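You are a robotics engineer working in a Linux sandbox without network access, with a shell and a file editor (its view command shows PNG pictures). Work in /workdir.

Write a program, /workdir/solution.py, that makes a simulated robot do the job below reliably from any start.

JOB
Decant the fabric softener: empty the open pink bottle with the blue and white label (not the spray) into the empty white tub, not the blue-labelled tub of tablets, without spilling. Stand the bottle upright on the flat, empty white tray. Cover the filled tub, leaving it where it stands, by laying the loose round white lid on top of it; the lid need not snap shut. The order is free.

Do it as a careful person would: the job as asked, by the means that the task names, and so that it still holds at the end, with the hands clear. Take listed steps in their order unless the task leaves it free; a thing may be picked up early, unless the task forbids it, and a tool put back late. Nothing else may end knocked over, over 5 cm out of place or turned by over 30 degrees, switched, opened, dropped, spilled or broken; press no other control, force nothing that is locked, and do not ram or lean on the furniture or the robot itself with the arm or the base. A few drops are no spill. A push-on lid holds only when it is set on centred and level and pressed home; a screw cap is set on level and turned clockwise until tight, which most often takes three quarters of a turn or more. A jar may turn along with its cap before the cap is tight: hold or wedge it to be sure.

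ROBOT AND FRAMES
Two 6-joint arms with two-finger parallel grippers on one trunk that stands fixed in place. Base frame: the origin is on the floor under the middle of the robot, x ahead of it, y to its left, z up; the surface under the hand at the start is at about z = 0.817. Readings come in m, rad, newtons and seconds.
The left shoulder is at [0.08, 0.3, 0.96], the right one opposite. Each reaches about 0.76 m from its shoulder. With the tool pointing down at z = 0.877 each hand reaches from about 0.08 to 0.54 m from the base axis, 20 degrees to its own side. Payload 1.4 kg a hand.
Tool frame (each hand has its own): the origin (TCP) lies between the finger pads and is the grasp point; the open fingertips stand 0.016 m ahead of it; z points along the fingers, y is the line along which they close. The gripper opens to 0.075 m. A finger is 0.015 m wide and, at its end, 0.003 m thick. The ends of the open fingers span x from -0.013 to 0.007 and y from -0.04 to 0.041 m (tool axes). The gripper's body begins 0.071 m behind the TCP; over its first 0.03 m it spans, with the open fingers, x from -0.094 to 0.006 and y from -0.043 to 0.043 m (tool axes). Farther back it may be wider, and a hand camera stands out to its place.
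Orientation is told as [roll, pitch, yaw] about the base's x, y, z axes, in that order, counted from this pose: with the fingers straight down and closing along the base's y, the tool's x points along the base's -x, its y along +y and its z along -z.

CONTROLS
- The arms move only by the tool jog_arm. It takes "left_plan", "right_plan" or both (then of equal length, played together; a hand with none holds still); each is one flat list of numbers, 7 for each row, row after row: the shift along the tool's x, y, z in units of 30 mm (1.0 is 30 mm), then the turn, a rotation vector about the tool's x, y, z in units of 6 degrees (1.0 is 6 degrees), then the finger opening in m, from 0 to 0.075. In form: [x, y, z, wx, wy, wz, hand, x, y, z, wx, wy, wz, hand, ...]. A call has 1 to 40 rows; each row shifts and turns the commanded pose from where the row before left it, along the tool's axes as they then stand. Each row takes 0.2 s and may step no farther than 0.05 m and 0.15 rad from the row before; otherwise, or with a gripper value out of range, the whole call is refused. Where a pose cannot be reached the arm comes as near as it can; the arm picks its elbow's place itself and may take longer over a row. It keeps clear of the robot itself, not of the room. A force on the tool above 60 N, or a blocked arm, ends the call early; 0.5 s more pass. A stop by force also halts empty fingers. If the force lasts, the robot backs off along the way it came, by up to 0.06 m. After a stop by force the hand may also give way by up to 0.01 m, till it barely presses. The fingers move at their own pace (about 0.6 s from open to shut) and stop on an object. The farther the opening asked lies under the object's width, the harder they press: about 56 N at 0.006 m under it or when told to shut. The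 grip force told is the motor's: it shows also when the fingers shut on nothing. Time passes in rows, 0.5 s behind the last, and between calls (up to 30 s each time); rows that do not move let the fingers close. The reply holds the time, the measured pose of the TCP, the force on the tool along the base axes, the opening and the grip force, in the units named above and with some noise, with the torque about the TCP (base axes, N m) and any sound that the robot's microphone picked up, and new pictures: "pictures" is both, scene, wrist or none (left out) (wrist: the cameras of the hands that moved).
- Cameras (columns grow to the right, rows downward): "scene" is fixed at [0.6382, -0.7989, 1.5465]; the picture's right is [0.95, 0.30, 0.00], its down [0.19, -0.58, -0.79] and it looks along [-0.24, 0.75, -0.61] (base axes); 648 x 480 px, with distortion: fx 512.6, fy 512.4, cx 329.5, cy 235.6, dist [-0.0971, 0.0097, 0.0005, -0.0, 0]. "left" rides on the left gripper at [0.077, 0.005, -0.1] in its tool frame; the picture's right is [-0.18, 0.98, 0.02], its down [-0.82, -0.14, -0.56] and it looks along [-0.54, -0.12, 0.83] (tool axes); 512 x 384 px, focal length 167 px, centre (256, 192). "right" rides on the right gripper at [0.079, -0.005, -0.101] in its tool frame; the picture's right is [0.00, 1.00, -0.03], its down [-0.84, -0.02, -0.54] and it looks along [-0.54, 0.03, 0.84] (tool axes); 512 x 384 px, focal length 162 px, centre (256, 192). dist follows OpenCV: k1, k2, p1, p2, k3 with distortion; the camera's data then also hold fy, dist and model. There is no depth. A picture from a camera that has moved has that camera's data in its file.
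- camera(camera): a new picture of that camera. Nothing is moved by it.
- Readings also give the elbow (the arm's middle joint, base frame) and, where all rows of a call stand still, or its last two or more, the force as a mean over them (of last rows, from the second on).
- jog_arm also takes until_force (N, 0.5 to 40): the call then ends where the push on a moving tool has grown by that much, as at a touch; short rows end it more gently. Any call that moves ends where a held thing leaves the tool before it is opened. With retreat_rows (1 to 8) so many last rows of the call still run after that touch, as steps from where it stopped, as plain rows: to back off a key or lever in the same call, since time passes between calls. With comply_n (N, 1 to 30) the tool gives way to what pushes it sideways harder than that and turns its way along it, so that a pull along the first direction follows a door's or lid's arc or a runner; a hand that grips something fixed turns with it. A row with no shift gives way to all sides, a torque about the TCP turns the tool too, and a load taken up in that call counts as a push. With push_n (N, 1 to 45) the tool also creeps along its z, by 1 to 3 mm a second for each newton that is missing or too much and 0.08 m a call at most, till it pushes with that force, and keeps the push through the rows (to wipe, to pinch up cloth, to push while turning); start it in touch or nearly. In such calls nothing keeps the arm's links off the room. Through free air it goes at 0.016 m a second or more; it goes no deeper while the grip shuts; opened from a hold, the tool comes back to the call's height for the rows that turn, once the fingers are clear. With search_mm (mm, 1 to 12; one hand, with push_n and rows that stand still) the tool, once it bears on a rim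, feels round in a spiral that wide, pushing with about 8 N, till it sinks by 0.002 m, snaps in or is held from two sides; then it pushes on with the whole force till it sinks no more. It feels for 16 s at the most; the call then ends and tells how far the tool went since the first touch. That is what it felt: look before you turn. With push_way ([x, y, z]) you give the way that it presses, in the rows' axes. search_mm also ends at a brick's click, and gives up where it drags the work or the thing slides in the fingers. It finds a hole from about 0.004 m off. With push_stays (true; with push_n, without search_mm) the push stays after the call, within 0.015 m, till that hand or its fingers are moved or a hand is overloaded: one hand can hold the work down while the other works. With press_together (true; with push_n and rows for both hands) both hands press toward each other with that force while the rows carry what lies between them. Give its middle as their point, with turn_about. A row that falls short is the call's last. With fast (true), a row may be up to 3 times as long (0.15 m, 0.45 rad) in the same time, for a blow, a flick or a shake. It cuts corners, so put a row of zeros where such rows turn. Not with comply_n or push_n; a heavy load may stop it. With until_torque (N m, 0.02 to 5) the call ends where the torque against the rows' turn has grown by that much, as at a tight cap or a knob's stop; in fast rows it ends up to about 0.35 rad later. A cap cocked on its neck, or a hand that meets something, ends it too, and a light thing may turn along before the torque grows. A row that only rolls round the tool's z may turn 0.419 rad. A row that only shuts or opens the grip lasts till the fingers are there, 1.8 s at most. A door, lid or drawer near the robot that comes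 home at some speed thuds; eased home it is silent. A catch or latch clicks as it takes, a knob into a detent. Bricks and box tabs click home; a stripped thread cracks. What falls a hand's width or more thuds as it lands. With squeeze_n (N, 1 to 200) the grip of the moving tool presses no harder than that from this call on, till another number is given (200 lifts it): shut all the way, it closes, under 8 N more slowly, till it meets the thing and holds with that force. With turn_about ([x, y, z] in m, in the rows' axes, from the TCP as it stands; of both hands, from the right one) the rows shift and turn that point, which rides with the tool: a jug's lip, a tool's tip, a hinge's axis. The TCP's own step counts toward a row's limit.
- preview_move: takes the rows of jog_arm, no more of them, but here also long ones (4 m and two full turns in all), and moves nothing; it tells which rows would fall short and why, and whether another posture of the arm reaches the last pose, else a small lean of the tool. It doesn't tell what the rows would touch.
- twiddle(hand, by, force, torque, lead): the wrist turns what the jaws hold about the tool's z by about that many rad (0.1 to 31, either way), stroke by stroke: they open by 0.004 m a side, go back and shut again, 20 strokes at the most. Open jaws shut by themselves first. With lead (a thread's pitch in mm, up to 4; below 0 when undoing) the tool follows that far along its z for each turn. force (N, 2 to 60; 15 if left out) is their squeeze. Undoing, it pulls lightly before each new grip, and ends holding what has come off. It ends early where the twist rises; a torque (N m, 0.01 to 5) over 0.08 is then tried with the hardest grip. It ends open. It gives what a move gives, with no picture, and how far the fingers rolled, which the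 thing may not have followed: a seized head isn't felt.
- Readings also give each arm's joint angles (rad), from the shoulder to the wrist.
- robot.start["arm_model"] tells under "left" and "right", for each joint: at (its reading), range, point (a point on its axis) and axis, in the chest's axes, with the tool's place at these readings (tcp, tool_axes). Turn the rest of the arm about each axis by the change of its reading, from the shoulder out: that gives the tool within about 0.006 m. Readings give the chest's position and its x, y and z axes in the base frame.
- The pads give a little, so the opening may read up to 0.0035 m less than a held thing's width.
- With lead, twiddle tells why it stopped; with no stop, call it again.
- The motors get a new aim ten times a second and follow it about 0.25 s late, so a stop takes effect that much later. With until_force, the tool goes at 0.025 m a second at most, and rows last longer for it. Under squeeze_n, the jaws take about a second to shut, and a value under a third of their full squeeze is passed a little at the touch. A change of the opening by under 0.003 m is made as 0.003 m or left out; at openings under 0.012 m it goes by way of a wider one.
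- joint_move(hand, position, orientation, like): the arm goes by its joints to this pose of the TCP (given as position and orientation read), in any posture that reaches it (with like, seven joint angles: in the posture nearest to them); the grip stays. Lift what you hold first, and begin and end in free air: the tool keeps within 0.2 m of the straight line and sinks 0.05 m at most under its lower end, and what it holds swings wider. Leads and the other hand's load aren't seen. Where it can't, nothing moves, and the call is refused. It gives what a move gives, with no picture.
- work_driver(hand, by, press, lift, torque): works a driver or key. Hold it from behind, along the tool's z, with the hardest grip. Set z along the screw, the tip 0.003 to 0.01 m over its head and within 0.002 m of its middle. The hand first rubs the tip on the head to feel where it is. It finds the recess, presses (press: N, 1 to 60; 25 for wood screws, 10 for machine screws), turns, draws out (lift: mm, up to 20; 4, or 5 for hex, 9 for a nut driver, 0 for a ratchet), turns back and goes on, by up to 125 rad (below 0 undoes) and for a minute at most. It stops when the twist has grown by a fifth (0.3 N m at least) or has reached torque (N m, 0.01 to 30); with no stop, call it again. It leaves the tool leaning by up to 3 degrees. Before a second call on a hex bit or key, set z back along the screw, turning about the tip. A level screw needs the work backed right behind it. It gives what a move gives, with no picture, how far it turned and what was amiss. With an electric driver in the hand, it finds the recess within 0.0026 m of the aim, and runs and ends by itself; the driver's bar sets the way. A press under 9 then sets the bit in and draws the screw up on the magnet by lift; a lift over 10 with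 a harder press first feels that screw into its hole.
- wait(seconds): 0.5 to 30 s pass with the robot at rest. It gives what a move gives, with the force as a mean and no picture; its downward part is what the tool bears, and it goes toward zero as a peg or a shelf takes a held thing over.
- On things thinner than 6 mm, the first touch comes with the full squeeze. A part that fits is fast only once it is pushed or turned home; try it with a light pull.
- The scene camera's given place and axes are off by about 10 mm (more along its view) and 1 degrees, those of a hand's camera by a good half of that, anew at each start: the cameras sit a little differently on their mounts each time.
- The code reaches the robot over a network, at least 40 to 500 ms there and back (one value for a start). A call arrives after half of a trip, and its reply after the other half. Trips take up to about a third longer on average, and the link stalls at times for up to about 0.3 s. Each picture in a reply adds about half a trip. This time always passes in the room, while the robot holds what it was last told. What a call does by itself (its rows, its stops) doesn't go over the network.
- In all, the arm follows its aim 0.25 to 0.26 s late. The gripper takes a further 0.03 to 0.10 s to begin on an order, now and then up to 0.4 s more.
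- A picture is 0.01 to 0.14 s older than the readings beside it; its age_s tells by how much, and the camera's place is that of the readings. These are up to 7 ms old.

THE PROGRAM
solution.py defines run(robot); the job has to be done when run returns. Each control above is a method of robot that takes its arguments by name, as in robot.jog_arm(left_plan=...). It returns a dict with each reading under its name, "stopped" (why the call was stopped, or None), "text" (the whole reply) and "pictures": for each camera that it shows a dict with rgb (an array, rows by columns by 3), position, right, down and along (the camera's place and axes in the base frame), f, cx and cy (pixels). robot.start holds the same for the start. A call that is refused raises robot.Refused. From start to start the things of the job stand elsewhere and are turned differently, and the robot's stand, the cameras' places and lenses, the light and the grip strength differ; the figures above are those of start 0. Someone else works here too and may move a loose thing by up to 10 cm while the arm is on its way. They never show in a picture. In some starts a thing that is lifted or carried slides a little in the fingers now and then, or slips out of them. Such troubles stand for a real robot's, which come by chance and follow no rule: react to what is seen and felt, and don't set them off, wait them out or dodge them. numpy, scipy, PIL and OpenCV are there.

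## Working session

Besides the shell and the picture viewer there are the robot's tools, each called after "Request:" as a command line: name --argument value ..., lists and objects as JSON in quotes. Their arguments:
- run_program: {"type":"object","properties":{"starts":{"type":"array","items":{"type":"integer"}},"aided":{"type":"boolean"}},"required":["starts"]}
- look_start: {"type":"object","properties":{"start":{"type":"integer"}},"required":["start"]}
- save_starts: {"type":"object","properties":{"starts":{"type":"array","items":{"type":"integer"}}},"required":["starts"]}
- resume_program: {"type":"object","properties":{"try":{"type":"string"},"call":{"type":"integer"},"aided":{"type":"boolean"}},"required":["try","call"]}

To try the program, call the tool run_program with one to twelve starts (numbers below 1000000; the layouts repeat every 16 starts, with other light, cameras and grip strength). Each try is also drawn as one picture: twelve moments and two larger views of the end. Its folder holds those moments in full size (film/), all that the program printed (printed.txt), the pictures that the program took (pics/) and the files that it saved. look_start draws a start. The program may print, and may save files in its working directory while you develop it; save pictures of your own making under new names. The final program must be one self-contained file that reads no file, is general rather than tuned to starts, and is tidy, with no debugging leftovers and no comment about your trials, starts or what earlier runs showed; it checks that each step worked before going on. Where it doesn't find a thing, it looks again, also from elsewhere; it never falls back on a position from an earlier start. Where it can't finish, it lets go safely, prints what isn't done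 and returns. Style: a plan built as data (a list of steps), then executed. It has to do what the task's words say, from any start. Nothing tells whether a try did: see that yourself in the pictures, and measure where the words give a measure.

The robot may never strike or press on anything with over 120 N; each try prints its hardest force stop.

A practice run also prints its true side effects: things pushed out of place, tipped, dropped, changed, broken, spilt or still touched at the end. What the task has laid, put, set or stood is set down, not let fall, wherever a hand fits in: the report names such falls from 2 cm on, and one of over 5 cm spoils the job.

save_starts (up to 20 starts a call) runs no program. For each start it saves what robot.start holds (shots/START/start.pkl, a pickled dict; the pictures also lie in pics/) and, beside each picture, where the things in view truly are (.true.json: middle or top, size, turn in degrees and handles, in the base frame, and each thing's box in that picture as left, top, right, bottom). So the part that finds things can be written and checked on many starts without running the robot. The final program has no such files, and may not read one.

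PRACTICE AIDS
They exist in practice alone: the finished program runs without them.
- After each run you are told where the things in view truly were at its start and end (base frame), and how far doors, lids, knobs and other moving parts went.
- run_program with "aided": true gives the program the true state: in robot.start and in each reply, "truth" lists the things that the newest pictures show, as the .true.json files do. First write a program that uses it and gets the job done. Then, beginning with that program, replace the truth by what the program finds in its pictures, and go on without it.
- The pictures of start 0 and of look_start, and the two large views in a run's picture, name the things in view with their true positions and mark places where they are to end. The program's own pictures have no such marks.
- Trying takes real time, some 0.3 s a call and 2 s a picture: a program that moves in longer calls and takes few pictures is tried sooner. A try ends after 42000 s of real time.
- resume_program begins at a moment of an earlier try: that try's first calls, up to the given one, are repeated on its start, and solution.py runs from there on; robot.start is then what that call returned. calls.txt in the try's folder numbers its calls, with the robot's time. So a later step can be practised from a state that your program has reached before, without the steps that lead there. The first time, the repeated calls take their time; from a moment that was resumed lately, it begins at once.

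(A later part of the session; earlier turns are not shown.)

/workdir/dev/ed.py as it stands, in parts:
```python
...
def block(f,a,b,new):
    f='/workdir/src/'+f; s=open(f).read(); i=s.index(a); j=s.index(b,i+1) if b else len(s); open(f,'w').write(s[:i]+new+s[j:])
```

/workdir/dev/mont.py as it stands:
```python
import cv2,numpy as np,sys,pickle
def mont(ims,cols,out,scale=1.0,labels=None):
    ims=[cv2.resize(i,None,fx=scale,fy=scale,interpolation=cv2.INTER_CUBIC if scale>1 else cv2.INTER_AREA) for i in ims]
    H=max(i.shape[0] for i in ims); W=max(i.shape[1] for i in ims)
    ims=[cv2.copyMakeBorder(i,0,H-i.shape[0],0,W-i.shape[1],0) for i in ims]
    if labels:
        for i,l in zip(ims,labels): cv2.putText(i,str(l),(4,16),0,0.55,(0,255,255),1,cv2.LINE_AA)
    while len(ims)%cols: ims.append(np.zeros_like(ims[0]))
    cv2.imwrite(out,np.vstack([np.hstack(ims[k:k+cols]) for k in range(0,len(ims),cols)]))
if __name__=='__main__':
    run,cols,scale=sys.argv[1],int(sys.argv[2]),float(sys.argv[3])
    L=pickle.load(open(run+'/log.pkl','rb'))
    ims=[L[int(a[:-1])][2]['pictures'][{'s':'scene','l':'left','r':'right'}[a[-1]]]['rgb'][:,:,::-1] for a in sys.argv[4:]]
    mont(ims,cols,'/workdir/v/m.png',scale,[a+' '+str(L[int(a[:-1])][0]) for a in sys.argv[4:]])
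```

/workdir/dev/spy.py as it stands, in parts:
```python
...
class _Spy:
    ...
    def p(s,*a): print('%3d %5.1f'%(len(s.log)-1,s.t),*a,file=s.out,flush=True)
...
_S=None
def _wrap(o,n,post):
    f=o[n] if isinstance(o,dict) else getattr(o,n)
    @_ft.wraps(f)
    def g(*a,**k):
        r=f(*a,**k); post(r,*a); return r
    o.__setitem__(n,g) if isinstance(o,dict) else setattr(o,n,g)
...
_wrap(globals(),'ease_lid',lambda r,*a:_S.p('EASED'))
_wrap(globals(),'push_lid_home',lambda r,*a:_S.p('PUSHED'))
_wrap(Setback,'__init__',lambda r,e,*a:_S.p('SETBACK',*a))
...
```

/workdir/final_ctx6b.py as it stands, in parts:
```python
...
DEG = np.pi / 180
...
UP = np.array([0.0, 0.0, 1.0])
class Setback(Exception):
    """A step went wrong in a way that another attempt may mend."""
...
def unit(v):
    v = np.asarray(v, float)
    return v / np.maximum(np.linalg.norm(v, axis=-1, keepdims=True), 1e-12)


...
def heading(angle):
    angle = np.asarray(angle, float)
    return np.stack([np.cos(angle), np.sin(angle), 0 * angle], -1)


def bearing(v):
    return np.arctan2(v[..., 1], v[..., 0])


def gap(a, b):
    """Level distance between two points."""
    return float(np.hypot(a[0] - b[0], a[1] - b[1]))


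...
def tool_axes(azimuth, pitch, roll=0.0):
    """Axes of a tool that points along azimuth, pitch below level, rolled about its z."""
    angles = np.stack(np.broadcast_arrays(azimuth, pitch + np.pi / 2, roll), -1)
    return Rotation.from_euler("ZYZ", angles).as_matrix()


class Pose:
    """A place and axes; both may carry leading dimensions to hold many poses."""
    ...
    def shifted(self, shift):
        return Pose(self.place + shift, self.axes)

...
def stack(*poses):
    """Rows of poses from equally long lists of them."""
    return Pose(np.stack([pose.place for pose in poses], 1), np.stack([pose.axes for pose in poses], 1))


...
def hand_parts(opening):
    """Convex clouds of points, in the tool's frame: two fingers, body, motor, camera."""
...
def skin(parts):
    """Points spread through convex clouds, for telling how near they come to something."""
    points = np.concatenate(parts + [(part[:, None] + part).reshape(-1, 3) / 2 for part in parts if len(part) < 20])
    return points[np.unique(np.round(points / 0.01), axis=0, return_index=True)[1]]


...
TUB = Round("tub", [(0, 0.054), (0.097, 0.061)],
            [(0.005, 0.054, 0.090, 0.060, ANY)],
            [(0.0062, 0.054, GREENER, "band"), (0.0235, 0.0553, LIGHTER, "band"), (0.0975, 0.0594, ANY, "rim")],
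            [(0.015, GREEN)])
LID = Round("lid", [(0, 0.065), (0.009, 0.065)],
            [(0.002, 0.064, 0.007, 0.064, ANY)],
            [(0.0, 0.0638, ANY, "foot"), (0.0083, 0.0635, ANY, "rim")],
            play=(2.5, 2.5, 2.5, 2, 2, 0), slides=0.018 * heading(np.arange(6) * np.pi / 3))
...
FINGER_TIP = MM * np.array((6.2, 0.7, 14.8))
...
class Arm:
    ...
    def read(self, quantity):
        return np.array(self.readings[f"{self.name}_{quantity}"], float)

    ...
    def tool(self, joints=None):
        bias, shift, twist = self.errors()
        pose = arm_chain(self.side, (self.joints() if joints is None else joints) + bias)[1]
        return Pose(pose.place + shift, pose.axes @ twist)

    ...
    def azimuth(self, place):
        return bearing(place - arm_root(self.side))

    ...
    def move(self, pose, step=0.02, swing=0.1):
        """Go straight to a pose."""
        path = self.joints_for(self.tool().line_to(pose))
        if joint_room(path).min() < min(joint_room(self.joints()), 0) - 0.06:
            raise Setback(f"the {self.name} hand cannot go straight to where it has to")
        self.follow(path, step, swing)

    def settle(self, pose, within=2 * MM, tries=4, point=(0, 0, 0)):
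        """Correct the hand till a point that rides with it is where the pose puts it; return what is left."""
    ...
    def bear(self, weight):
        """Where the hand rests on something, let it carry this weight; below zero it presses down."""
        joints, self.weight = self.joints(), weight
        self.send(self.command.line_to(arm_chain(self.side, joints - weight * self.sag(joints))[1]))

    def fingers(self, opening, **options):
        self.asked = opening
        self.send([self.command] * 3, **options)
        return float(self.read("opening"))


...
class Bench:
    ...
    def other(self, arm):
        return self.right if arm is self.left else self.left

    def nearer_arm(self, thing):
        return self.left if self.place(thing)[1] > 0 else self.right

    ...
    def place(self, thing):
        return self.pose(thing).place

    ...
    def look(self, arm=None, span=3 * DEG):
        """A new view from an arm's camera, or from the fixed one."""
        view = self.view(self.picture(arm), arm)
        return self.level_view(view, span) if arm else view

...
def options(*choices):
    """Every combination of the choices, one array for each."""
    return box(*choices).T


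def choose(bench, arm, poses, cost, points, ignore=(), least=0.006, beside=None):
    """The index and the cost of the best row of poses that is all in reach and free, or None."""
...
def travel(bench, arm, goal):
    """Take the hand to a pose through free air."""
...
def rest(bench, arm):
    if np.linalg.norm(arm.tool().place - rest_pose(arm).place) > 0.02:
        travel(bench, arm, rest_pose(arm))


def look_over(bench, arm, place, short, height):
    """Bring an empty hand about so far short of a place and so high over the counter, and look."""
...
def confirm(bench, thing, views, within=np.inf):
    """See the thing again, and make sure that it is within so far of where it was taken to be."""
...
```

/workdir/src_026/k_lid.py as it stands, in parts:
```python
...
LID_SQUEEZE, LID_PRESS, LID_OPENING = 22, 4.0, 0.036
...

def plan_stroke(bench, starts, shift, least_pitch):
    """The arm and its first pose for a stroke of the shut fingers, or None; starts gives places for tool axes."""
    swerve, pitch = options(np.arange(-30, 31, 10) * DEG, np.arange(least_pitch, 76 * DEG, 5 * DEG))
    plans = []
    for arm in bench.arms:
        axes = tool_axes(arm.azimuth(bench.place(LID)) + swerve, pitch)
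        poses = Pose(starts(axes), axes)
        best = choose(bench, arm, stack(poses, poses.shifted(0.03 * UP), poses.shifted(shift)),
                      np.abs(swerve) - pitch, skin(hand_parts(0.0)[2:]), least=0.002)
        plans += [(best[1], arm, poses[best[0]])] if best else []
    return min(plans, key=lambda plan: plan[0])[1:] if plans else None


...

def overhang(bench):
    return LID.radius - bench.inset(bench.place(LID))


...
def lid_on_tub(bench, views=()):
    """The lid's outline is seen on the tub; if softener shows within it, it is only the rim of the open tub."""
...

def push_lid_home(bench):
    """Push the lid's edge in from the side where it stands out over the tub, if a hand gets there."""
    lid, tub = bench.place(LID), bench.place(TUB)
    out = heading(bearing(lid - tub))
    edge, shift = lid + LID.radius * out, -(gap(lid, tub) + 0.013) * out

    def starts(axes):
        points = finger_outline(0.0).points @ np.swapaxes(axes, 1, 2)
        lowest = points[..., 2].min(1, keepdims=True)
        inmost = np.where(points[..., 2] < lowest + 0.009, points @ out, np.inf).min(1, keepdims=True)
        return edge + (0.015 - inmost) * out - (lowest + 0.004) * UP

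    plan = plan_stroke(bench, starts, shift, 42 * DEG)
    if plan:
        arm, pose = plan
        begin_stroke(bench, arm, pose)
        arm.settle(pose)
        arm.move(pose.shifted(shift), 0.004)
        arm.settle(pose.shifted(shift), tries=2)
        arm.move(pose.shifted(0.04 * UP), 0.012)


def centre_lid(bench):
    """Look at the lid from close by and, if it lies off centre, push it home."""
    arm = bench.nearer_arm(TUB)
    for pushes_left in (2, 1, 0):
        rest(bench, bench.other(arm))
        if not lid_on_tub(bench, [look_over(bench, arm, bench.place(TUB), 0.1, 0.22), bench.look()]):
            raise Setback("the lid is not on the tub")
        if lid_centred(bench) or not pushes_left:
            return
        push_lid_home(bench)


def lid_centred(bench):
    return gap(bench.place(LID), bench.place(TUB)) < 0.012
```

Request:
run_program --starts '[174,177,178,171,173,170,167,165]'

```text
start 174: the program ran to its end; ended at 240 s after 203 calls; force stops 0; side effects: none; picture: runs/028_start174/film.png
truly, at the start (base frame, m): pink softener bottle middle [0.592, 0.048, 0.923], turned 49.0 degrees; soap paste tub middle [0.549, -0.187, 0.877], turned -5.0 degrees; enamel soap tray middle [0.653, 0.21, 0.837], turned 9.0 degrees; lid middle [0.496, -0.363, 0.834], turned 175.0 degrees; scrub brush middle [0.738, -0.22, 0.848], turned -153.0 degrees; blue soap bar middle [0.736, -0.053, 0.844], turned -123.0 degrees; jaw of peg tray one middle [0.811, 0.157, 0.838], turned to -0.0 degrees (shut 0.0, open 17.0); tablet drawer middle [0.739, 0.482, 0.658], slid to 0.0 (shut 0.0, open 0.368); red clothes peg middle [0.82, 0.154, 0.838], turned -99.0 degrees
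truly, at the end (base frame, m): pink softener bottle middle [0.654, 0.208, 0.927], turned 67.0 degrees; soap paste tub middle [0.545, -0.187, 0.877], turned -5.0 degrees; enamel soap tray middle [0.653, 0.21, 0.837], turned 9.0 degrees; lid middle [0.545, -0.185, 0.93], turned -171.0 degrees
truly, parts that move: jaw of peg tray one turns from 0 (shut) to 17 (open) degrees: -0 at the start, -0 to -0 on the way, -0 at the end; tablet drawer slides from 0 (shut) to 368 (open) mm: 0 at the start, 0 to 0 on the way, 0 at the end; jaw of peg tray two turns from 0 (shut) to 17 (open) degrees: -0 at the start, -0 to -0 on the way, -0 at the end; jaw of peg tray four turns from 0 (shut) to 17 (open) degrees: -0 at the start, -0 to -0 on the way, -0 at the end; jaw of peg tray three turns from 0 (shut) to 17 (open) degrees: -0 at the start, -0 to -0 on the way, -0 at the end; jaw of peg tray six turns from 0 (shut) to 17 (open) degrees: -0 at the start, -0 to -0 on the way, -0 at the end; jaw of peg tray five turns from 0 (shut) to 17 (open) degrees: -0 at the start, -0 to -0 on the way, -0 at the end; jaw of peg tray seven turns from 0 (shut) to 17 (open) degrees: -0 at the start, -0 to -0 on the way, -0 at the end
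Done.

start 177: the program ran to its end; ended at 275 s after 214 calls; force stops 0; side effects: none; picture: runs/028_start177/film.png
truly, at the start (base frame, m): pink softener bottle middle [0.556, 0.148, 0.904], turned 100.0 degrees; soap paste tub middle [0.628, -0.097, 0.859], turned -146.0 degrees; enamel soap tray middle [0.648, 0.295, 0.818], turned 155.0 degrees; lid middle [0.516, -0.284, 0.815], turned 177.0 degrees; jaw of peg tray one middle [0.812, 0.247, 0.819], turned to -0.0 degrees (shut 0.0, open 17.0); red clothes peg middle [0.82, 0.244, 0.819], turned -97.0 degrees; jaw of peg tray two middle [0.806, 0.157, 0.819], turned to -0.0 degrees (shut 0.0, open 17.0); scrub brush middle [0.823, -0.18, 0.829], turned -89.0 degrees; beige clothes peg middle [0.815, 0.154, 0.819], turned -91.0 degrees
truly, at the end (base frame, m): pink softener bottle middle [0.651, 0.295, 0.908], turned 107.0 degrees; soap paste tub middle [0.627, -0.097, 0.859], turned -147.0 degrees; enamel soap tray middle [0.648, 0.295, 0.818], turned 155.0 degrees; lid middle [0.627, -0.097, 0.908], turned -155.0 degrees
truly, parts that move: jaw of peg tray one turns from 0 (shut) to 17 (open) degrees: -0 at the start, -0 to -0 on the way, -0 at the end; jaw of peg tray two turns from 0 (shut) to 17 (open) degrees: -0 at the start, -0 to -0 on the way, -0 at the end; jaw of peg tray four turns from 0 (shut) to 17 (open) degrees: -0 at the start, -0 to -0 on the way, -0 at the end; jaw of peg tray three turns from 0 (shut) to 17 (open) degrees: -0 at the start, -0 to -0 on the way, -0 at the end; jaw of peg tray six turns from 0 (shut) to 17 (open) degrees: -0 at the start, -0 to -0 on the way, -0 at the end; jaw of peg tray eight turns from 0 (shut) to 17 (open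) degrees: -0 at the start, -0 to -0 on the way, -0 at the end; jaw of peg tray five turns from 0 (shut) to 17 (open) degrees: -0 at the start, -0 to -0 on the way, -0 at the end; jaw of peg tray seven turns from 0 (shut) to 17 (open) degrees: -0 at the start, -0 to -0 on the way, -0 at the end
Done.

start 178: the program ran to its end; ended at 320 s after 212 calls; force stops 0; side effects: none; picture: runs/028_start178/film.png
truly, at the start (base frame, m): pink softener bottle middle [0.675, 0.109, 0.921], turned 180.0 degrees; soap paste tub middle [0.634, -0.05, 0.875], turned -138.0 degrees; enamel soap tray middle [0.556, 0.273, 0.835], turned -169.0 degrees; lid middle [0.48, -0.302, 0.831], turned 176.0 degrees; scrub brush middle [0.728, -0.17, 0.846], turned -58.0 degrees; jaw of peg tray one middle [0.785, 0.224, 0.836], turned to -0.0 degrees (shut 0.0, open 17.0); red clothes peg middle [0.794, 0.221, 0.836], turned -98.0 degrees; jaw of peg tray two middle [0.778, 0.134, 0.836], turned to -0.0 degrees (shut 0.0, open 17.0); beige clothes peg middle [0.787, 0.132, 0.836], turned -93.0 degrees; jaw of peg tray three middle [0.815, 0.222, 0.836], turned to -0.0 degrees (shut 0.0, open 17.0); green clothes peg middle [0.823, 0.219, 0.836], turned -95.0 degrees; jaw of peg tray four middle [0.808, 0.132, 0.836], turned to -0.0 degrees (shut 0.0, open 17.0)
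truly, at the end (base frame, m): pink softener bottle middle [0.56, 0.275, 0.925], turned -166.0 degrees; soap paste tub middle [0.633, -0.051, 0.875], turned -138.0 degrees; enamel soap tray middle [0.556, 0.273, 0.835], turned -169.0 degrees; lid middle [0.635, -0.052, 0.927], turned -164.0 degrees
truly, parts that move: jaw of peg tray one turns from 0 (shut) to 17 (open) degrees: -0 at the start, -0 to -0 on the way, -0 at the end; jaw of peg tray two turns from 0 (shut) to 17 (open) degrees: -0 at the start, -0 to -0 on the way, -0 at the end; jaw of peg tray three turns from 0 (shut) to 17 (open) degrees: -0 at the start, -0 to -0 on the way, -0 at the end; jaw of peg tray four turns from 0 (shut) to 17 (open) degrees: -0 at the start, -0 to -0 on the way, -0 at the end; jaw of peg tray six turns from 0 (shut) to 17 (open) degrees: -0 at the start, -0 to -0 on the way, -0 at the end; jaw of peg tray eight turns from 0 (shut) to 17 (open) degrees: -0 at the start, -0 to -0 on the way, -0 at the end; jaw of peg tray five turns from 0 (shut) to 17 (open) degrees: -0 at the start, -0 to -0 on the way, -0 at the end; right counter door turns from 0 (shut) to 105 (open) degrees: 0 at the start, 0 to 0 on the way, 0 at the end
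Done.

start 171: the program ran to its end; ended at 274 s after 216 calls; force stops 0; side effects: none; picture: runs/028_start171/film.png
truly, at the start (base frame, m): pink softener bottle middle [0.703, 0.053, 0.923], turned -71.0 degrees; soap paste tub middle [0.596, -0.123, 0.877], turned -9.0 degrees; enamel soap tray middle [0.591, 0.259, 0.837], turned -116.0 degrees; lid middle [0.517, -0.278, 0.833], turned 178.0 degrees; jaw of peg tray one middle [0.799, 0.261, 0.838], turned to -0.0 degrees (shut 0.0, open 17.0); red clothes peg middle [0.809, 0.258, 0.838], turned -95.0 degrees; jaw of peg tray two middle [0.796, 0.17, 0.838], turned to -0.0 degrees (shut 0.0, open 17.0); beige clothes peg middle [0.806, 0.168, 0.838], turned -90.0 degrees; jaw of peg tray three middle [0.829, 0.26, 0.838], turned to -0.0 degrees (shut 0.0, open 17.0); green clothes peg middle [0.839, 0.257, 0.838], turned -92.0 degrees
truly, at the end (base frame, m): pink softener bottle middle [0.592, 0.258, 0.927], turned -53.0 degrees; soap paste tub middle [0.594, -0.123, 0.877], turned -10.0 degrees; enamel soap tray middle [0.591, 0.259, 0.837], turned -116.0 degrees; lid middle [0.606, -0.12, 0.929], turned -171.0 degrees
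truly, parts that move: jaw of peg tray one turns from 0 (shut) to 17 (open) degrees: -0 at the start, -0 to -0 on the way, -0 at the end; jaw of peg tray two turns from 0 (shut) to 17 (open) degrees: -0 at the start, -0 to -0 on the way, -0 at the end; jaw of peg tray three turns from 0 (shut) to 17 (open) degrees: -0 at the start, -0 to -0 on the way, -0 at the end; jaw of peg tray four turns from 0 (shut) to 17 (open) degrees: -0 at the start, -0 to -0 on the way, -0 at the end; jaw of peg tray six turns from 0 (shut) to 17 (open) degrees: -0 at the start, -0 to -0 on the way, -0 at the end; jaw of peg tray eight turns from 0 (shut) to 17 (open) degrees: -0 at the start, -0 to -0 on the way, -0 at the end; jaw of peg tray five turns from 0 (shut) to 17 (open) degrees: -0 at the start, -0 to -0 on the way, -0 at the end; right counter door turns from 0 (shut) to 105 (open) degrees: 0 at the start, 0 to 0 on the way, 0 at the end
Done.

start 173: the program ran to its end; ended at 330 s after 236 calls; force stops 0; side effects: none; picture: runs/028_start173/film.png
truly, at the start (base frame, m): pink softener bottle middle [0.534, 0.109, 0.908], turned 85.0 degrees; soap paste tub middle [0.59, -0.146, 0.863], turned -63.0 degrees; enamel soap tray middle [0.552, 0.286, 0.822], turned -112.0 degrees; lid middle [0.509, -0.332, 0.819], turned -178.0 degrees; scrub brush middle [0.726, -0.178, 0.833], turned -68.0 degrees; jaw of peg tray one middle [0.758, 0.222, 0.823], turned to -0.0 degrees (shut 0.0, open 17.0); red clothes peg middle [0.767, 0.22, 0.823], turned -92.0 degrees; jaw of peg tray three middle [0.787, 0.223, 0.823], turned to -0.0 degrees (shut 0.0, open 17.0); jaw of peg tray two middle [0.76, 0.132, 0.823], turned to -0.0 degrees (shut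 0.0, open 17.0); green clothes peg middle [0.797, 0.221, 0.823], turned -89.0 degrees; beige clothes peg middle [0.77, 0.131, 0.823], turned -87.0 degrees; tablet drawer middle [0.646, 0.536, 0.643], slid to 0.0 (shut 0.0, open 0.368); jaw of peg tray four middle [0.79, 0.133, 0.823], turned to -0.0 degrees (shut 0.0, open 17.0); jaw of peg tray five middle [0.817, 0.224, 0.823], turned to -0.0 degrees (shut 0.0, open 17.0); blue soap bar middle [0.753, -0.054, 0.829], turned -57.0 degrees; peg tray middle [0.808, 0.177, 0.832], turned -88.0 degrees
truly, at the end (base frame, m): pink softener bottle middle [0.553, 0.284, 0.912], turned 106.0 degrees; soap paste tub middle [0.59, -0.146, 0.863], turned -64.0 degrees; enamel soap tray middle [0.552, 0.286, 0.822], turned -112.0 degrees; lid middle [0.591, -0.146, 0.915], turned -168.0 degrees
truly, parts that move: jaw of peg tray one turns from 0 (shut) to 17 (open) degrees: -0 at the start, -0 to -0 on the way, -0 at the end; jaw of peg tray three turns from 0 (shut) to 17 (open) degrees: -0 at the start, -0 to -0 on the way, -0 at the end; jaw of peg tray two turns from 0 (shut) to 17 (open) degrees: -0 at the start, -0 to -0 on the way, -0 at the end; tablet drawer slides from 0 (shut) to 368 (open) mm: 0 at the start, 0 to 0 on the way, 0 at the end; jaw of peg tray four turns from 0 (shut) to 17 (open) degrees: -0 at the start, -0 to -0 on the way, -0 at the end; jaw of peg tray five turns from 0 (shut) to 17 (open) degrees: -0 at the start, -0 to -0 on the way, -0 at the end; jaw of peg tray six turns from 0 (shut) to 17 (open) degrees: -0 at the start, -0 to -0 on the way, -0 at the end; jaw of peg tray seven turns from 0 (shut) to 17 (open) degrees: -0 at the start, -0 to -0 on the way, -0 at the end
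Done.

start 170: the program ran to its end; ended at 308 s after 240 calls; force stops 0; side effects: none; picture: runs/028_start170/film.png
truly, at the start (base frame, m): pink softener bottle middle [0.702, -0.044, 0.917], turned -87.0 degrees; soap paste tub middle [0.589, -0.207, 0.872], turned -170.0 degrees; enamel soap tray middle [0.659, 0.175, 0.831], turned -11.0 degrees; lid middle [0.494, -0.386, 0.828], turned 174.0 degrees; scrub brush middle [0.771, -0.307, 0.842], turned -72.0 degrees; tablet drawer middle [0.741, 0.458, 0.652], slid to 0.0 (shut 0.0, open 0.368)
truly, at the end (base frame, m): pink softener bottle middle [0.654, 0.172, 0.921], turned -56.0 degrees; soap paste tub middle [0.588, -0.207, 0.872], turned -171.0 degrees; enamel soap tray middle [0.659, 0.175, 0.831], turned -11.0 degrees; lid middle [0.589, -0.207, 0.923], turned -159.0 degrees
truly, parts that move: tablet drawer slides from 0 (shut) to 368 (open) mm: 0 at the start, 0 to 0 on the way, 0 at the end; jaw of peg tray one turns from 0 (shut) to 17 (open) degrees: -0 at the start, -0 to -0 on the way, -0 at the end; jaw of peg tray two turns from 0 (shut) to 17 (open) degrees: -0 at the start, -0 to -0 on the way, -0 at the end; jaw of peg tray four turns from 0 (shut) to 17 (open) degrees: -0 at the start, -0 to -0 on the way, -0 at the end; jaw of peg tray six turns from 0 (shut) to 17 (open) degrees: -0 at the start, -0 to -0 on the way, -0 at the end; jaw of peg tray eight turns from 0 (shut) to 17 (open) degrees: -0 at the start, -0 to -0 on the way, -0 at the end; jaw of peg tray three turns from 0 (shut) to 17 (open) degrees: -0 at the start, -0 to -0 on the way, -0 at the end; jaw of peg tray five turns from 0 (shut) to 17 (open) degrees: -0 at the start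, -0 to -0 on the way, -0 at the end
Setback: the right hand cannot go straight to where it has to
Done.

start 167: the program ran to its end; ended at 243 s after 200 calls; force stops 0; side effects: none; picture: runs/028_start167/film.png
truly, at the start (base frame, m): pink softener bottle middle [0.509, 0.081, 0.908], turned -67.0 degrees; soap paste tub middle [0.573, -0.097, 0.862], turned 92.0 degrees; enamel soap tray middle [0.54, 0.242, 0.822], turned -161.0 degrees; lid middle [0.523, -0.269, 0.819], turned -176.0 degrees; jaw of peg tray one middle [0.753, 0.293, 0.823], turned to -0.0 degrees (shut 0.0, open 17.0); red clothes peg middle [0.763, 0.291, 0.823], turned -90.0 degrees; jaw of peg tray two middle [0.759, 0.203, 0.823], turned to -0.0 degrees (shut 0.0, open 17.0); beige clothes peg middle [0.768, 0.202, 0.823], turned -85.0 degrees; jaw of peg tray three middle [0.783, 0.295, 0.823], turned to -0.0 degrees (shut 0.0, open 17.0); green clothes peg middle [0.792, 0.294, 0.823], turned -87.0 degrees; jaw of peg tray four middle [0.789, 0.205, 0.823], turned to -0.0 degrees (shut 0.0, open 17.0); peg tray middle [0.805, 0.249, 0.831], turned -86.0 degrees; blue soap bar middle [0.736, 0.065, 0.829], turned -93.0 degrees; yellow clothes peg middle [0.798, 0.203, 0.823], turned -89.0 degrees; jaw of peg tray five middle [0.813, 0.297, 0.823], turned to -0.0 degrees (shut 0.0, open 17.0); red clothes peg middle [0.822, 0.296, 0.823], turned -84.0 degrees
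truly, at the end (base frame, m): pink softener bottle middle [0.544, 0.243, 0.912], turned -49.0 degrees; soap paste tub middle [0.571, -0.097, 0.862], turned 94.0 degrees; enamel soap tray middle [0.54, 0.242, 0.822], turned -161.0 degrees; lid middle [0.571, -0.097, 0.914], turned -161.0 degrees
truly, parts that move: jaw of peg tray one turns from 0 (shut) to 17 (open) degrees: -0 at the start, -0 to -0 on the way, -0 at the end; jaw of peg tray two turns from 0 (shut) to 17 (open) degrees: -0 at the start, -0 to -0 on the way, -0 at the end; jaw of peg tray three turns from 0 (shut) to 17 (open) degrees: -0 at the start, -0 to -0 on the way, -0 at the end; jaw of peg tray four turns from 0 (shut) to 17 (open) degrees: -0 at the start, -0 to -0 on the way, -0 at the end; jaw of peg tray five turns from 0 (shut) to 17 (open) degrees: -0 at the start, -0 to -0 on the way, -0 at the end; jaw of peg tray six turns from 0 (shut) to 17 (open) degrees: -0 at the start, -0 to -0 on the way, -0 at the end; jaw of peg tray eight turns from 0 (shut) to 17 (open) degrees: -0 at the start, -0 to -0 on the way, -0 at the end; right counter door turns from 0 (shut) to 105 (open) degrees: 0 at the start, 0 to 0 on the way, 0 at the end
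Done.

start 165: the program ran to its end; ended at 284 s after 215 calls; force stops 0; side effects: none; picture: runs/028_start165/film.png
truly, at the start (base frame, m): pink softener bottle middle [0.57, 0.011, 0.915], turned -156.0 degrees; soap paste tub middle [0.595, -0.219, 0.87], turned 153.0 degrees; enamel soap tray middle [0.607, 0.207, 0.829], turned -20.0 degrees; lid middle [0.464, -0.379, 0.826], turned 176.0 degrees; scrub brush middle [0.744, -0.251, 0.84], turned -63.0 degrees; jaw of peg tray one middle [0.766, 0.149, 0.831], turned to -0.0 degrees (shut 0.0, open 17.0); tablet drawer middle [0.686, 0.472, 0.651], slid to 0.0 (shut 0.0, open 0.368); red clothes peg middle [0.775, 0.146, 0.831], turned -97.0 degrees; jaw of peg tray three middle [0.796, 0.147, 0.831], turned to -0.0 degrees (shut 0.0, open 17.0); jaw of peg tray two middle [0.759, 0.059, 0.831], turned to -0.0 degrees (shut 0.0, open 17.0); green clothes peg middle [0.805, 0.144, 0.831], turned -94.0 degrees; blue soap bar middle [0.781, -0.082, 0.836], turned -101.0 degrees; beige clothes peg middle [0.769, 0.056, 0.831], turned -92.0 degrees
truly, at the end (base frame, m): pink softener bottle middle [0.591, 0.205, 0.919], turned -150.0 degrees; soap paste tub middle [0.594, -0.219, 0.87], turned 152.0 degrees; enamel soap tray middle [0.607, 0.207, 0.829], turned -20.0 degrees; lid middle [0.592, -0.22, 0.921], turned -163.0 degrees
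truly, parts that move: jaw of peg tray one turns from 0 (shut) to 17 (open) degrees: -0 at the start, -0 to -0 on the way, -0 at the end; tablet drawer slides from 0 (shut) to 368 (open) mm: 0 at the start, 0 to 0 on the way, 0 at the end; jaw of peg tray three turns from 0 (shut) to 17 (open) degrees: -0 at the start, -0 to -0 on the way, -0 at the end; jaw of peg tray two turns from 0 (shut) to 17 (open) degrees: -0 at the start, -0 to -0 on the way, -0 at the end; jaw of peg tray four turns from 0 (shut) to 17 (open) degrees: -0 at the start, -0 to -0 on the way, -0 at the end; jaw of peg tray six turns from 0 (shut) to 17 (open) degrees: -0 at the start, -0 to -0 on the way, -0 at the end; jaw of peg tray five turns from 0 (shut) to 17 (open) degrees: -0 at the start, -0 to -0 on the way, -0 at the end; jaw of peg tray seven turns from 0 (shut) to 17 (open) degrees: -0 at the start, -0 to -0 on the way, -0 at the end
Done.
```

```bash
cd /workdir; python3 - <<'E'
import sys,glob,cv2
sys.path.insert(0,'dev')
from mont import mont
ims=[];lab=[]
for s in (171,174,177):
    f=sorted(glob.glob(f'runs/028_start{s}/pics/*_right.png'))[-2]
    ims.append(cv2.resize(cv2.imread(f)[50:210,170:340],None,fx=2,fy=2,interpolation=cv2.INTER_CUBIC));lab.append(s)
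mont(ims,3,'v/m.png',1.0,lab)
E
cat dev/fault.py | cut -c1-200
```

```text
# ======== development: injected faults
import os as _os, re as _re
_m=_re.search(r'start(\d+)',_os.getcwd()); _K=int(_m[1])%4 if _m else -1
_done=set()
def _once(k): return k not in _done and not _done.add(k)
_hw=holds_well; _bad=[None]
def holds_well(arm):
    if _bad[0] is not None and _bad[0] is arm.taken_from: return False
    b=_S.bench
    if (_K==2 and arm.held is LID and gap(b.place(LID),b.place(TUB))<0.03 and _once('hl')):
        _bad[0]=arm.taken_from; _S.p('FAULT hold'); return False
    return _hw(arm)
_rl=release_lid
def release_lid(b,arm,ahead,lean):
    if _K in (0,1,3):
        d={0:0.008,1:0.022,3:0.015}[_K]*heading(bearing(ahead)+{0:0,1:0.5,3:-1.5}[_K]); arm.move(arm.tool().shifted(0.005*UP*(_K>0)),0.005); arm.settle(arm.tool().shifted(d)); _S.p('FAULT lid off')
    _rl(b,arm,ahead,lean)
```

View /workdir/v/m.png

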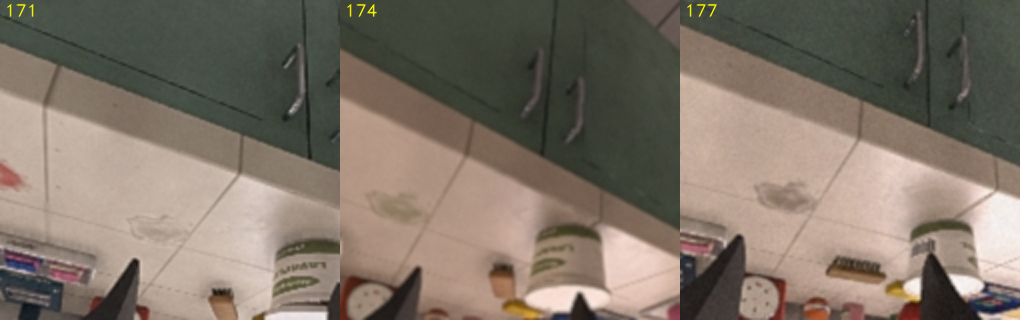

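```bash
cd /workdir; python3 - <<'E'
import sys,glob,cv2
sys.path.insert(0,'dev')
from mont import mont
ims=[];lab=[]
for s in (171,174,177):
    f=sorted(glob.glob(f'runs/028_start{s}/pics/*_right.png'))[-3]
    ims.append(cv2.resize(cv2.imread(f)[70:200,190:320],None,fx=2.4,fy=2.4,interpolation=cv2.INTER_CUBIC));lab.append(s)
mont(ims,3,'v/m.png',1.0,lab)
E
```

```text
(no output)
```

View /workdir/v/m.png

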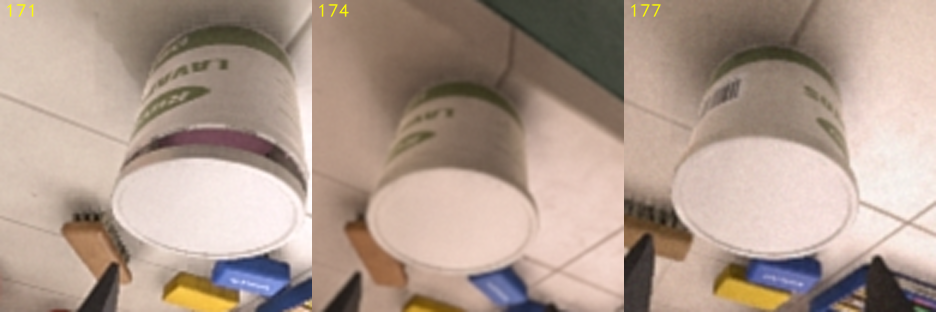

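```bash
cd /workdir; grep -c push_lid_home src/k_lid.py; rm -rf src_028; cp -r src src_028; cd dev; python3 - <<'E'
from ed import *
block('k_lid.py','def plan_stroke','def overhang','''def plan_slide(bench, shift):
    """The arm and its first pose for sliding the lid with the tips of the shut fingers, or None."""
    swerve, pitch, short = options(np.arange(-30, 31, 10) * DEG, np.arange(30, 76, 5) * DEG, (0.0, 0.015))
    plans = []
    for arm in bench.arms:
        way = arm.azimuth(bench.place(LID))
        axes = tool_axes(way + swerve, pitch)
        tops = bench.place(LID) + (LID.height - 0.002) * UP - np.outer(short, heading(way))
        poses = Pose(tops - axes @ FINGER_TIP, axes)
        best = choose(bench, arm, stack(poses, poses.shifted(0.03 * UP), poses.shifted(shift)),
                      np.abs(swerve) - pitch + 40 * short, skin(hand_parts(0.0)[2:]), least=0.002)
        plans += [(best[1], arm, poses[best[0]])] if best else []
    return min(plans, key=lambda plan: plan[0])[1:] if plans else None


def slide_lid(bench, shift):
    """Slide the lid over what it lies on, with the fingertips pressed lightly on its middle."""
    plan = plan_slide(bench, shift)
    if not plan:
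        raise Setback("no hand reaches the top of the lid")
    arm, pose = plan
    rest(bench, bench.other(arm))
    travel(bench, arm, pose.shifted(0.03 * UP))
    confirm(bench, LID, [bench.look(arm), bench.look()], 0.012)
    arm.fingers(0.0, squeeze_n=LID_SQUEEZE)
    arm.move(pose, 0.008)
    arm.bear(-LID_PRESS)
    goal = arm.tool().shifted(shift)
    arm.move(goal, 0.006)
    arm.settle(goal, 0.002, 2, FINGER_TIP)
    arm.bear(0.0)
    arm.move(arm.tool().shifted(0.04 * UP), 0.012)


''')
block('k_lid.py','def push_lid_home',None,'''def centre_lid(bench):
    """Look at the lid from close by and, if it lies off centre, slide it home."""
    arm = bench.nearer_arm(TUB)
    for slides_left in (3, 2, 1, 0):
        rest(bench, bench.other(arm))
        if not lid_on_tub(bench, [look_over(bench, arm, bench.place(TUB), 0.1, 0.22), bench.look()]):
            raise Setback("the lid is not on the tub")
        if lid_centred(bench) or not slides_left:
            return
        shift = (bench.place(TUB) - bench.place(LID)) * [1, 1, 0]
        slide_lid(bench, shift + 0.002 * unit(shift))


def lid_centred(bench):
    """The lid reaches over the tub's mouth all round."""
    return gap(bench.place(LID), bench.place(TUB)) < 0.0065


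''')
s=open('spy.py').read()
s=s.replace("_wrap(globals(),'push_lid_home',lambda r,*a:_S.p('PUSHED'))","_wrap(globals(),'slide_lid',lambda r,b,s:_S.p('SLID',np.round(s*1000)))")
open('spy.py','w').write(s)
open('fault.py','w').write('''
# ======== development: injected faults
import os as _os, re as _re
_m=_re.search(r'start(\\d+)',_os.getcwd()); _K=int(_m[1])%4 if _m else -1
_rl=release_lid
def release_lid(b,arm,ahead,lean):
    d={0:0.016,1:0.012,2:0.02,3:0.014}[_K]*heading(bearing(ahead)+{0:1.5,1:0.0,2:0.4,3:-1.2}[_K]); arm.move(arm.tool().shifted(0.004*UP),0.005); arm.settle(arm.tool().shifted(d)); _S.p('FAULT lid off')
    _rl(b,arm,ahead,lean)
''')
E
./build.sh spy.py fault.py; head -3 ../src/l_plan.py; cat ../src/*.py | awk 'length>120'
# how large is the seen lid-tub gap when the lid truly is centred?
python3 - <<'E'
import glob,re,numpy as np
for f in sorted(glob.glob('/workdir/runs/02[457]_*/trace.txt')):
    t=open(f).read().split('>> centre_lid')[1]
    P=[np.array(re.search(r'locate %s True.*?\[(.*?)\]'%n,t)[1].split(),float) for n in('tub','lid')]
    print(f.split('/')[3][-3:],'%.0f'%(1000*np.hypot(*(P[0]-P[1])[:2])),end='; ')
E
```

```text
2
# ---------------------------------------------------------------- steps: getting clear

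def put_down(bench, arm):
140 2; 141 1; 142 6; 143 1; 144 1; 145 1; 146 1; 147 1; 148 4; 149 1; 150 3; 151 0; 152 1; 153 1; 154 1; 155 1; 158 0; 161 1; 
```

Request:
run_program --starts '[129,130,139,140,138,135]' --aided true

```text
start 129: the program ran to its end; ended at 264 s after 213 calls; force stops 0; side effects: none; picture: runs/029_start129/film.png
truly, at the start (base frame, m): pink softener bottle middle [0.556, 0.148, 0.904], turned 100.0 degrees; soap paste tub middle [0.628, -0.097, 0.859], turned -146.0 degrees; enamel soap tray middle [0.648, 0.295, 0.818], turned 155.0 degrees; lid middle [0.516, -0.284, 0.815], turned 177.0 degrees; jaw of peg tray one middle [0.812, 0.247, 0.819], turned to -0.0 degrees (shut 0.0, open 17.0); red clothes peg middle [0.82, 0.244, 0.819], turned -97.0 degrees; jaw of peg tray two middle [0.806, 0.157, 0.819], turned to -0.0 degrees (shut 0.0, open 17.0); scrub brush middle [0.823, -0.18, 0.829], turned -89.0 degrees; beige clothes peg middle [0.815, 0.154, 0.819], turned -91.0 degrees
truly, at the end (base frame, m): pink softener bottle middle [0.648, 0.293, 0.908], turned 112.0 degrees; soap paste tub middle [0.627, -0.097, 0.859], turned -147.0 degrees; enamel soap tray middle [0.648, 0.295, 0.818], turned 155.0 degrees; lid middle [0.627, -0.097, 0.908], turned -164.0 degrees
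truly, parts that move: jaw of peg tray one turns from 0 (shut) to 17 (open) degrees: -0 at the start, -0 to -0 on the way, -0 at the end; jaw of peg tray two turns from 0 (shut) to 17 (open) degrees: -0 at the start, -0 to -0 on the way, -0 at the end; jaw of peg tray four turns from 0 (shut) to 17 (open) degrees: -0 at the start, -0 to -0 on the way, -0 at the end; jaw of peg tray three turns from 0 (shut) to 17 (open) degrees: -0 at the start, -0 to -0 on the way, -0 at the end; jaw of peg tray six turns from 0 (shut) to 17 (open) degrees: -0 at the start, -0 to -0 on the way, -0 at the end; jaw of peg tray eight turns from 0 (shut) to 17 (open) degrees: -0 at the start, -0 to -0 on the way, -0 at the end; jaw of peg tray five turns from 0 (shut) to 17 (open) degrees: -0 at the start, -0 to -0 on the way, -0 at the end; jaw of peg tray seven turns from 0 (shut) to 17 (open) degrees: -0 at the start, -0 to -0 on the way, -0 at the end
Done.

start 130: the program ran to its end; ended at 400 s after 300 calls; force stops 0; side effects: none; picture: runs/029_start130/film.png
truly, at the start (base frame, m): pink softener bottle middle [0.675, 0.109, 0.921], turned 180.0 degrees; soap paste tub middle [0.634, -0.05, 0.875], turned -138.0 degrees; enamel soap tray middle [0.556, 0.273, 0.835], turned -169.0 degrees; lid middle [0.48, -0.302, 0.831], turned 176.0 degrees; scrub brush middle [0.728, -0.17, 0.846], turned -58.0 degrees; jaw of peg tray one middle [0.785, 0.224, 0.836], turned to -0.0 degrees (shut 0.0, open 17.0); red clothes peg middle [0.794, 0.221, 0.836], turned -98.0 degrees; jaw of peg tray two middle [0.778, 0.134, 0.836], turned to -0.0 degrees (shut 0.0, open 17.0); beige clothes peg middle [0.787, 0.132, 0.836], turned -93.0 degrees; jaw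 of peg tray three middle [0.815, 0.222, 0.836], turned to -0.0 degrees (shut 0.0, open 17.0); green clothes peg middle [0.823, 0.219, 0.836], turned -95.0 degrees; wad of soap ends middle [0.778, -0.526, 0.849], turned -94.0 degrees; jaw of peg tray four middle [0.808, 0.132, 0.836], turned to -0.0 degrees (shut 0.0, open 17.0)
truly, at the end (base frame, m): pink softener bottle middle [0.558, 0.27, 0.925], turned -168.0 degrees; soap paste tub middle [0.634, -0.051, 0.875], turned -139.0 degrees; enamel soap tray middle [0.556, 0.273, 0.835], turned -169.0 degrees; lid middle [0.643, -0.046, 0.927], turned -166.0 degrees
truly, parts that move: jaw of peg tray one turns from 0 (shut) to 17 (open) degrees: -0 at the start, -0 to -0 on the way, -0 at the end; jaw of peg tray two turns from 0 (shut) to 17 (open) degrees: -0 at the start, -0 to -0 on the way, -0 at the end; jaw of peg tray three turns from 0 (shut) to 17 (open) degrees: -0 at the start, -0 to -0 on the way, -0 at the end; jaw of peg tray four turns from 0 (shut) to 17 (open) degrees: -0 at the start, -0 to -0 on the way, -0 at the end; jaw of peg tray six turns from 0 (shut) to 17 (open) degrees: -0 at the start, -0 to -0 on the way, -0 at the end; jaw of peg tray eight turns from 0 (shut) to 17 (open) degrees: -0 at the start, -0 to -0 on the way, -0 at the end; jaw of peg tray five turns from 0 (shut) to 17 (open) degrees: -0 at the start, -0 to -0 on the way, -0 at the end; right counter door turns from 0 (shut) to 105 (open) degrees: 0 at the start, 0 to 0 on the way, 0 at the end
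Not done: centre the lid; bring the hands clear and see that all still holds

start 139: the program ran to its end; ended at 418 s after 271 calls; force stops 0; side effects: none; picture: runs/029_start139/film.png
truly, at the start (base frame, m): pink softener bottle middle [0.703, 0.053, 0.923], turned -71.0 degrees; soap paste tub middle [0.596, -0.123, 0.877], turned -9.0 degrees; enamel soap tray middle [0.591, 0.259, 0.837], turned -116.0 degrees; lid middle [0.517, -0.278, 0.833], turned 178.0 degrees; jaw of peg tray one middle [0.799, 0.261, 0.838], turned to -0.0 degrees (shut 0.0, open 17.0); red clothes peg middle [0.809, 0.258, 0.838], turned -95.0 degrees; jaw of peg tray two middle [0.796, 0.17, 0.838], turned to -0.0 degrees (shut 0.0, open 17.0); beige clothes peg middle [0.806, 0.168, 0.838], turned -90.0 degrees; jaw of peg tray three middle [0.829, 0.26, 0.838], turned to -0.0 degrees (shut 0.0, open 17.0); green clothes peg middle [0.839, 0.257, 0.838], turned -92.0 degrees
truly, at the end (base frame, m): pink softener bottle middle [0.596, 0.257, 0.927], turned -54.0 degrees; soap paste tub middle [0.593, -0.121, 0.877], turned -10.0 degrees; enamel soap tray middle [0.591, 0.259, 0.837], turned -116.0 degrees; lid middle [0.597, -0.126, 0.929], turned -172.0 degrees
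truly, parts that move: jaw of peg tray one turns from 0 (shut) to 17 (open) degrees: -0 at the start, -0 to -0 on the way, -0 at the end; jaw of peg tray two turns from 0 (shut) to 17 (open) degrees: -0 at the start, -0 to -0 on the way, -0 at the end; jaw of peg tray three turns from 0 (shut) to 17 (open) degrees: -0 at the start, -0 to -0 on the way, -0 at the end; jaw of peg tray four turns from 0 (shut) to 17 (open) degrees: -0 at the start, -0 to -0 on the way, -0 at the end; jaw of peg tray six turns from 0 (shut) to 17 (open) degrees: -0 at the start, -0 to -0 on the way, -0 at the end; jaw of peg tray eight turns from 0 (shut) to 17 (open) degrees: -0 at the start, -0 to -0 on the way, -0 at the end; jaw of peg tray five turns from 0 (shut) to 17 (open) degrees: -0 at the start, -0 to -0 on the way, -0 at the end; right counter door turns from 0 (shut) to 105 (open) degrees: 0 at the start, 0 to 0 on the way, 0 at the end
Done.

start 140: the program ran to its end; ended at 309 s after 212 calls; force stops 0; side effects: none; picture: runs/029_start140/film.png
truly, at the start (base frame, m): pink softener bottle middle [0.614, 0.079, 0.904], turned 101.0 degrees; soap paste tub middle [0.569, -0.06, 0.859], turned 61.0 degrees; enamel soap tray middle [0.625, 0.298, 0.818], turned -83.0 degrees; lid middle [0.472, -0.315, 0.815], turned 173.0 degrees; jaw of peg tray one middle [0.798, 0.197, 0.82], turned to -0.0 degrees (shut 0.0, open 17.0); red clothes peg middle [0.807, 0.193, 0.82], turned -99.0 degrees; scrub brush middle [0.803, -0.177, 0.829], turned -136.0 degrees; jaw of peg tray two middle [0.787, 0.107, 0.82], turned to -0.0 degrees (shut 0.0, open 17.0); wad of soap ends middle [0.761, -0.553, 0.832], turned -97.0 degrees; beige clothes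 peg middle [0.796, 0.104, 0.82], turned -94.0 degrees
truly, at the end (base frame, m): pink softener bottle middle [0.629, 0.298, 0.909], turned 123.0 degrees; soap paste tub middle [0.565, -0.05, 0.859], turned 62.0 degrees; enamel soap tray middle [0.625, 0.298, 0.818], turned -83.0 degrees; lid middle [0.564, -0.049, 0.908], turned -164.0 degrees
truly, parts that move: jaw of peg tray one turns from 0 (shut) to 17 (open) degrees: -0 at the start, -0 to -0 on the way, -0 at the end; jaw of peg tray two turns from 0 (shut) to 17 (open) degrees: -0 at the start, -0 to -0 on the way, -0 at the end; jaw of peg tray four turns from 0 (shut) to 17 (open) degrees: -0 at the start, -0 to -0 on the way, -0 at the end; jaw of peg tray three turns from 0 (shut) to 17 (open) degrees: -0 at the start, -0 to -0 on the way, -0 at the end; jaw of peg tray six turns from 0 (shut) to 17 (open) degrees: -0 at the start, -0 to -0 on the way, -0 at the end; jaw of peg tray eight turns from 0 (shut) to 17 (open) degrees: -0 at the start, -0 to -0 on the way, -0 at the end; jaw of peg tray five turns from 0 (shut) to 17 (open) degrees: -0 at the start, -0 to -0 on the way, -0 at the end; jaw of peg tray seven turns from 0 (shut) to 17 (open) degrees: -0 at the start, -0 to -0 on the way, -0 at the end
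Done.

start 138: the program ran to its end; ended at 327 s after 250 calls; force stops 0; side effects: none; picture: runs/029_start138/film.png
truly, at the start (base frame, m): pink softener bottle middle [0.702, -0.044, 0.917], turned -87.0 degrees; soap paste tub middle [0.589, -0.207, 0.872], turned -170.0 degrees; enamel soap tray middle [0.659, 0.175, 0.831], turned -11.0 degrees; lid middle [0.494, -0.386, 0.828], turned 174.0 degrees; scrub brush middle [0.771, -0.307, 0.842], turned -72.0 degrees; tablet drawer middle [0.741, 0.458, 0.652], slid to 0.0 (shut 0.0, open 0.368)
truly, at the end (base frame, m): pink softener bottle middle [0.628, 0.167, 0.921], turned -69.0 degrees; soap paste tub middle [0.586, -0.209, 0.872], turned -170.0 degrees; enamel soap tray middle [0.659, 0.175, 0.831], turned -11.0 degrees; lid middle [0.591, -0.204, 0.923], turned -173.0 degrees
truly, parts that move: tablet drawer slides from 0 (shut) to 368 (open) mm: 0 at the start, 0 to 0 on the way, 0 at the end; jaw of peg tray one turns from 0 (shut) to 17 (open) degrees: -0 at the start, -0 to -0 on the way, -0 at the end; jaw of peg tray two turns from 0 (shut) to 17 (open) degrees: -0 at the start, -0 to -0 on the way, -0 at the end; jaw of peg tray four turns from 0 (shut) to 17 (open) degrees: -0 at the start, -0 to -0 on the way, -0 at the end; jaw of peg tray six turns from 0 (shut) to 17 (open) degrees: -0 at the start, -0 to -0 on the way, -0 at the end; jaw of peg tray eight turns from 0 (shut) to 17 (open) degrees: -0 at the start, -0 to -0 on the way, -0 at the end; jaw of peg tray three turns from 0 (shut) to 17 (open) degrees: -0 at the start, -0 to -0 on the way, -0 at the end; jaw of peg tray five turns from 0 (shut) to 17 (open) degrees: -0 at the start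, -0 to -0 on the way, -0 at the end
Done.

start 135: the program ran to its end; ended at 359 s after 278 calls; force stops 0; side effects: none; picture: runs/029_start135/film.png
truly, at the start (base frame, m): pink softener bottle middle [0.509, 0.081, 0.908], turned -67.0 degrees; soap paste tub middle [0.573, -0.097, 0.862], turned 92.0 degrees; enamel soap tray middle [0.54, 0.242, 0.822], turned -161.0 degrees; lid middle [0.523, -0.269, 0.819], turned -176.0 degrees; jaw of peg tray one middle [0.753, 0.293, 0.823], turned to -0.0 degrees (shut 0.0, open 17.0); red clothes peg middle [0.763, 0.291, 0.823], turned -90.0 degrees; jaw of peg tray two middle [0.759, 0.203, 0.823], turned to -0.0 degrees (shut 0.0, open 17.0); beige clothes peg middle [0.768, 0.202, 0.823], turned -85.0 degrees; jaw of peg tray three middle [0.783, 0.295, 0.823], turned to -0.0 degrees (shut 0.0, open 17.0); green clothes peg middle [0.792, 0.294, 0.823], turned -87.0 degrees; jaw of peg tray four middle [0.789, 0.205, 0.823], turned to -0.0 degrees (shut 0.0, open 17.0); peg tray middle [0.805, 0.249, 0.831], turned -86.0 degrees; blue soap bar middle [0.736, 0.065, 0.829], turned -93.0 degrees; yellow clothes peg middle [0.798, 0.203, 0.823], turned -89.0 degrees; jaw of peg tray five middle [0.813, 0.297, 0.823], turned to -0.0 degrees (shut 0.0, open 17.0); red clothes peg middle [0.822, 0.296, 0.823], turned -84.0 degrees
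truly, at the end (base frame, m): pink softener bottle middle [0.543, 0.239, 0.912], turned -52.0 degrees; soap paste tub middle [0.57, -0.097, 0.862], turned 91.0 degrees; enamel soap tray middle [0.54, 0.242, 0.822], turned -161.0 degrees; lid middle [0.576, -0.102, 0.914], turned -164.0 degrees
truly, parts that move: jaw of peg tray one turns from 0 (shut) to 17 (open) degrees: -0 at the start, -0 to -0 on the way, -0 at the end; jaw of peg tray two turns from 0 (shut) to 17 (open) degrees: -0 at the start, -0 to -0 on the way, -0 at the end; jaw of peg tray three turns from 0 (shut) to 17 (open) degrees: -0 at the start, -0 to -0 on the way, -0 at the end; jaw of peg tray four turns from 0 (shut) to 17 (open) degrees: -0 at the start, -0 to -0 on the way, -0 at the end; jaw of peg tray five turns from 0 (shut) to 17 (open) degrees: -0 at the start, -0 to -0 on the way, -0 at the end; jaw of peg tray six turns from 0 (shut) to 17 (open) degrees: -0 at the start, -0 to -0 on the way, -0 at the end; jaw of peg tray eight turns from 0 (shut) to 17 (open) degrees: -0 at the start, -0 to -0 on the way, -0 at the end; right counter door turns from 0 (shut) to 105 (open) degrees: 0 at the start, 0 to 0 on the way, 0 at the end
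Done.
```

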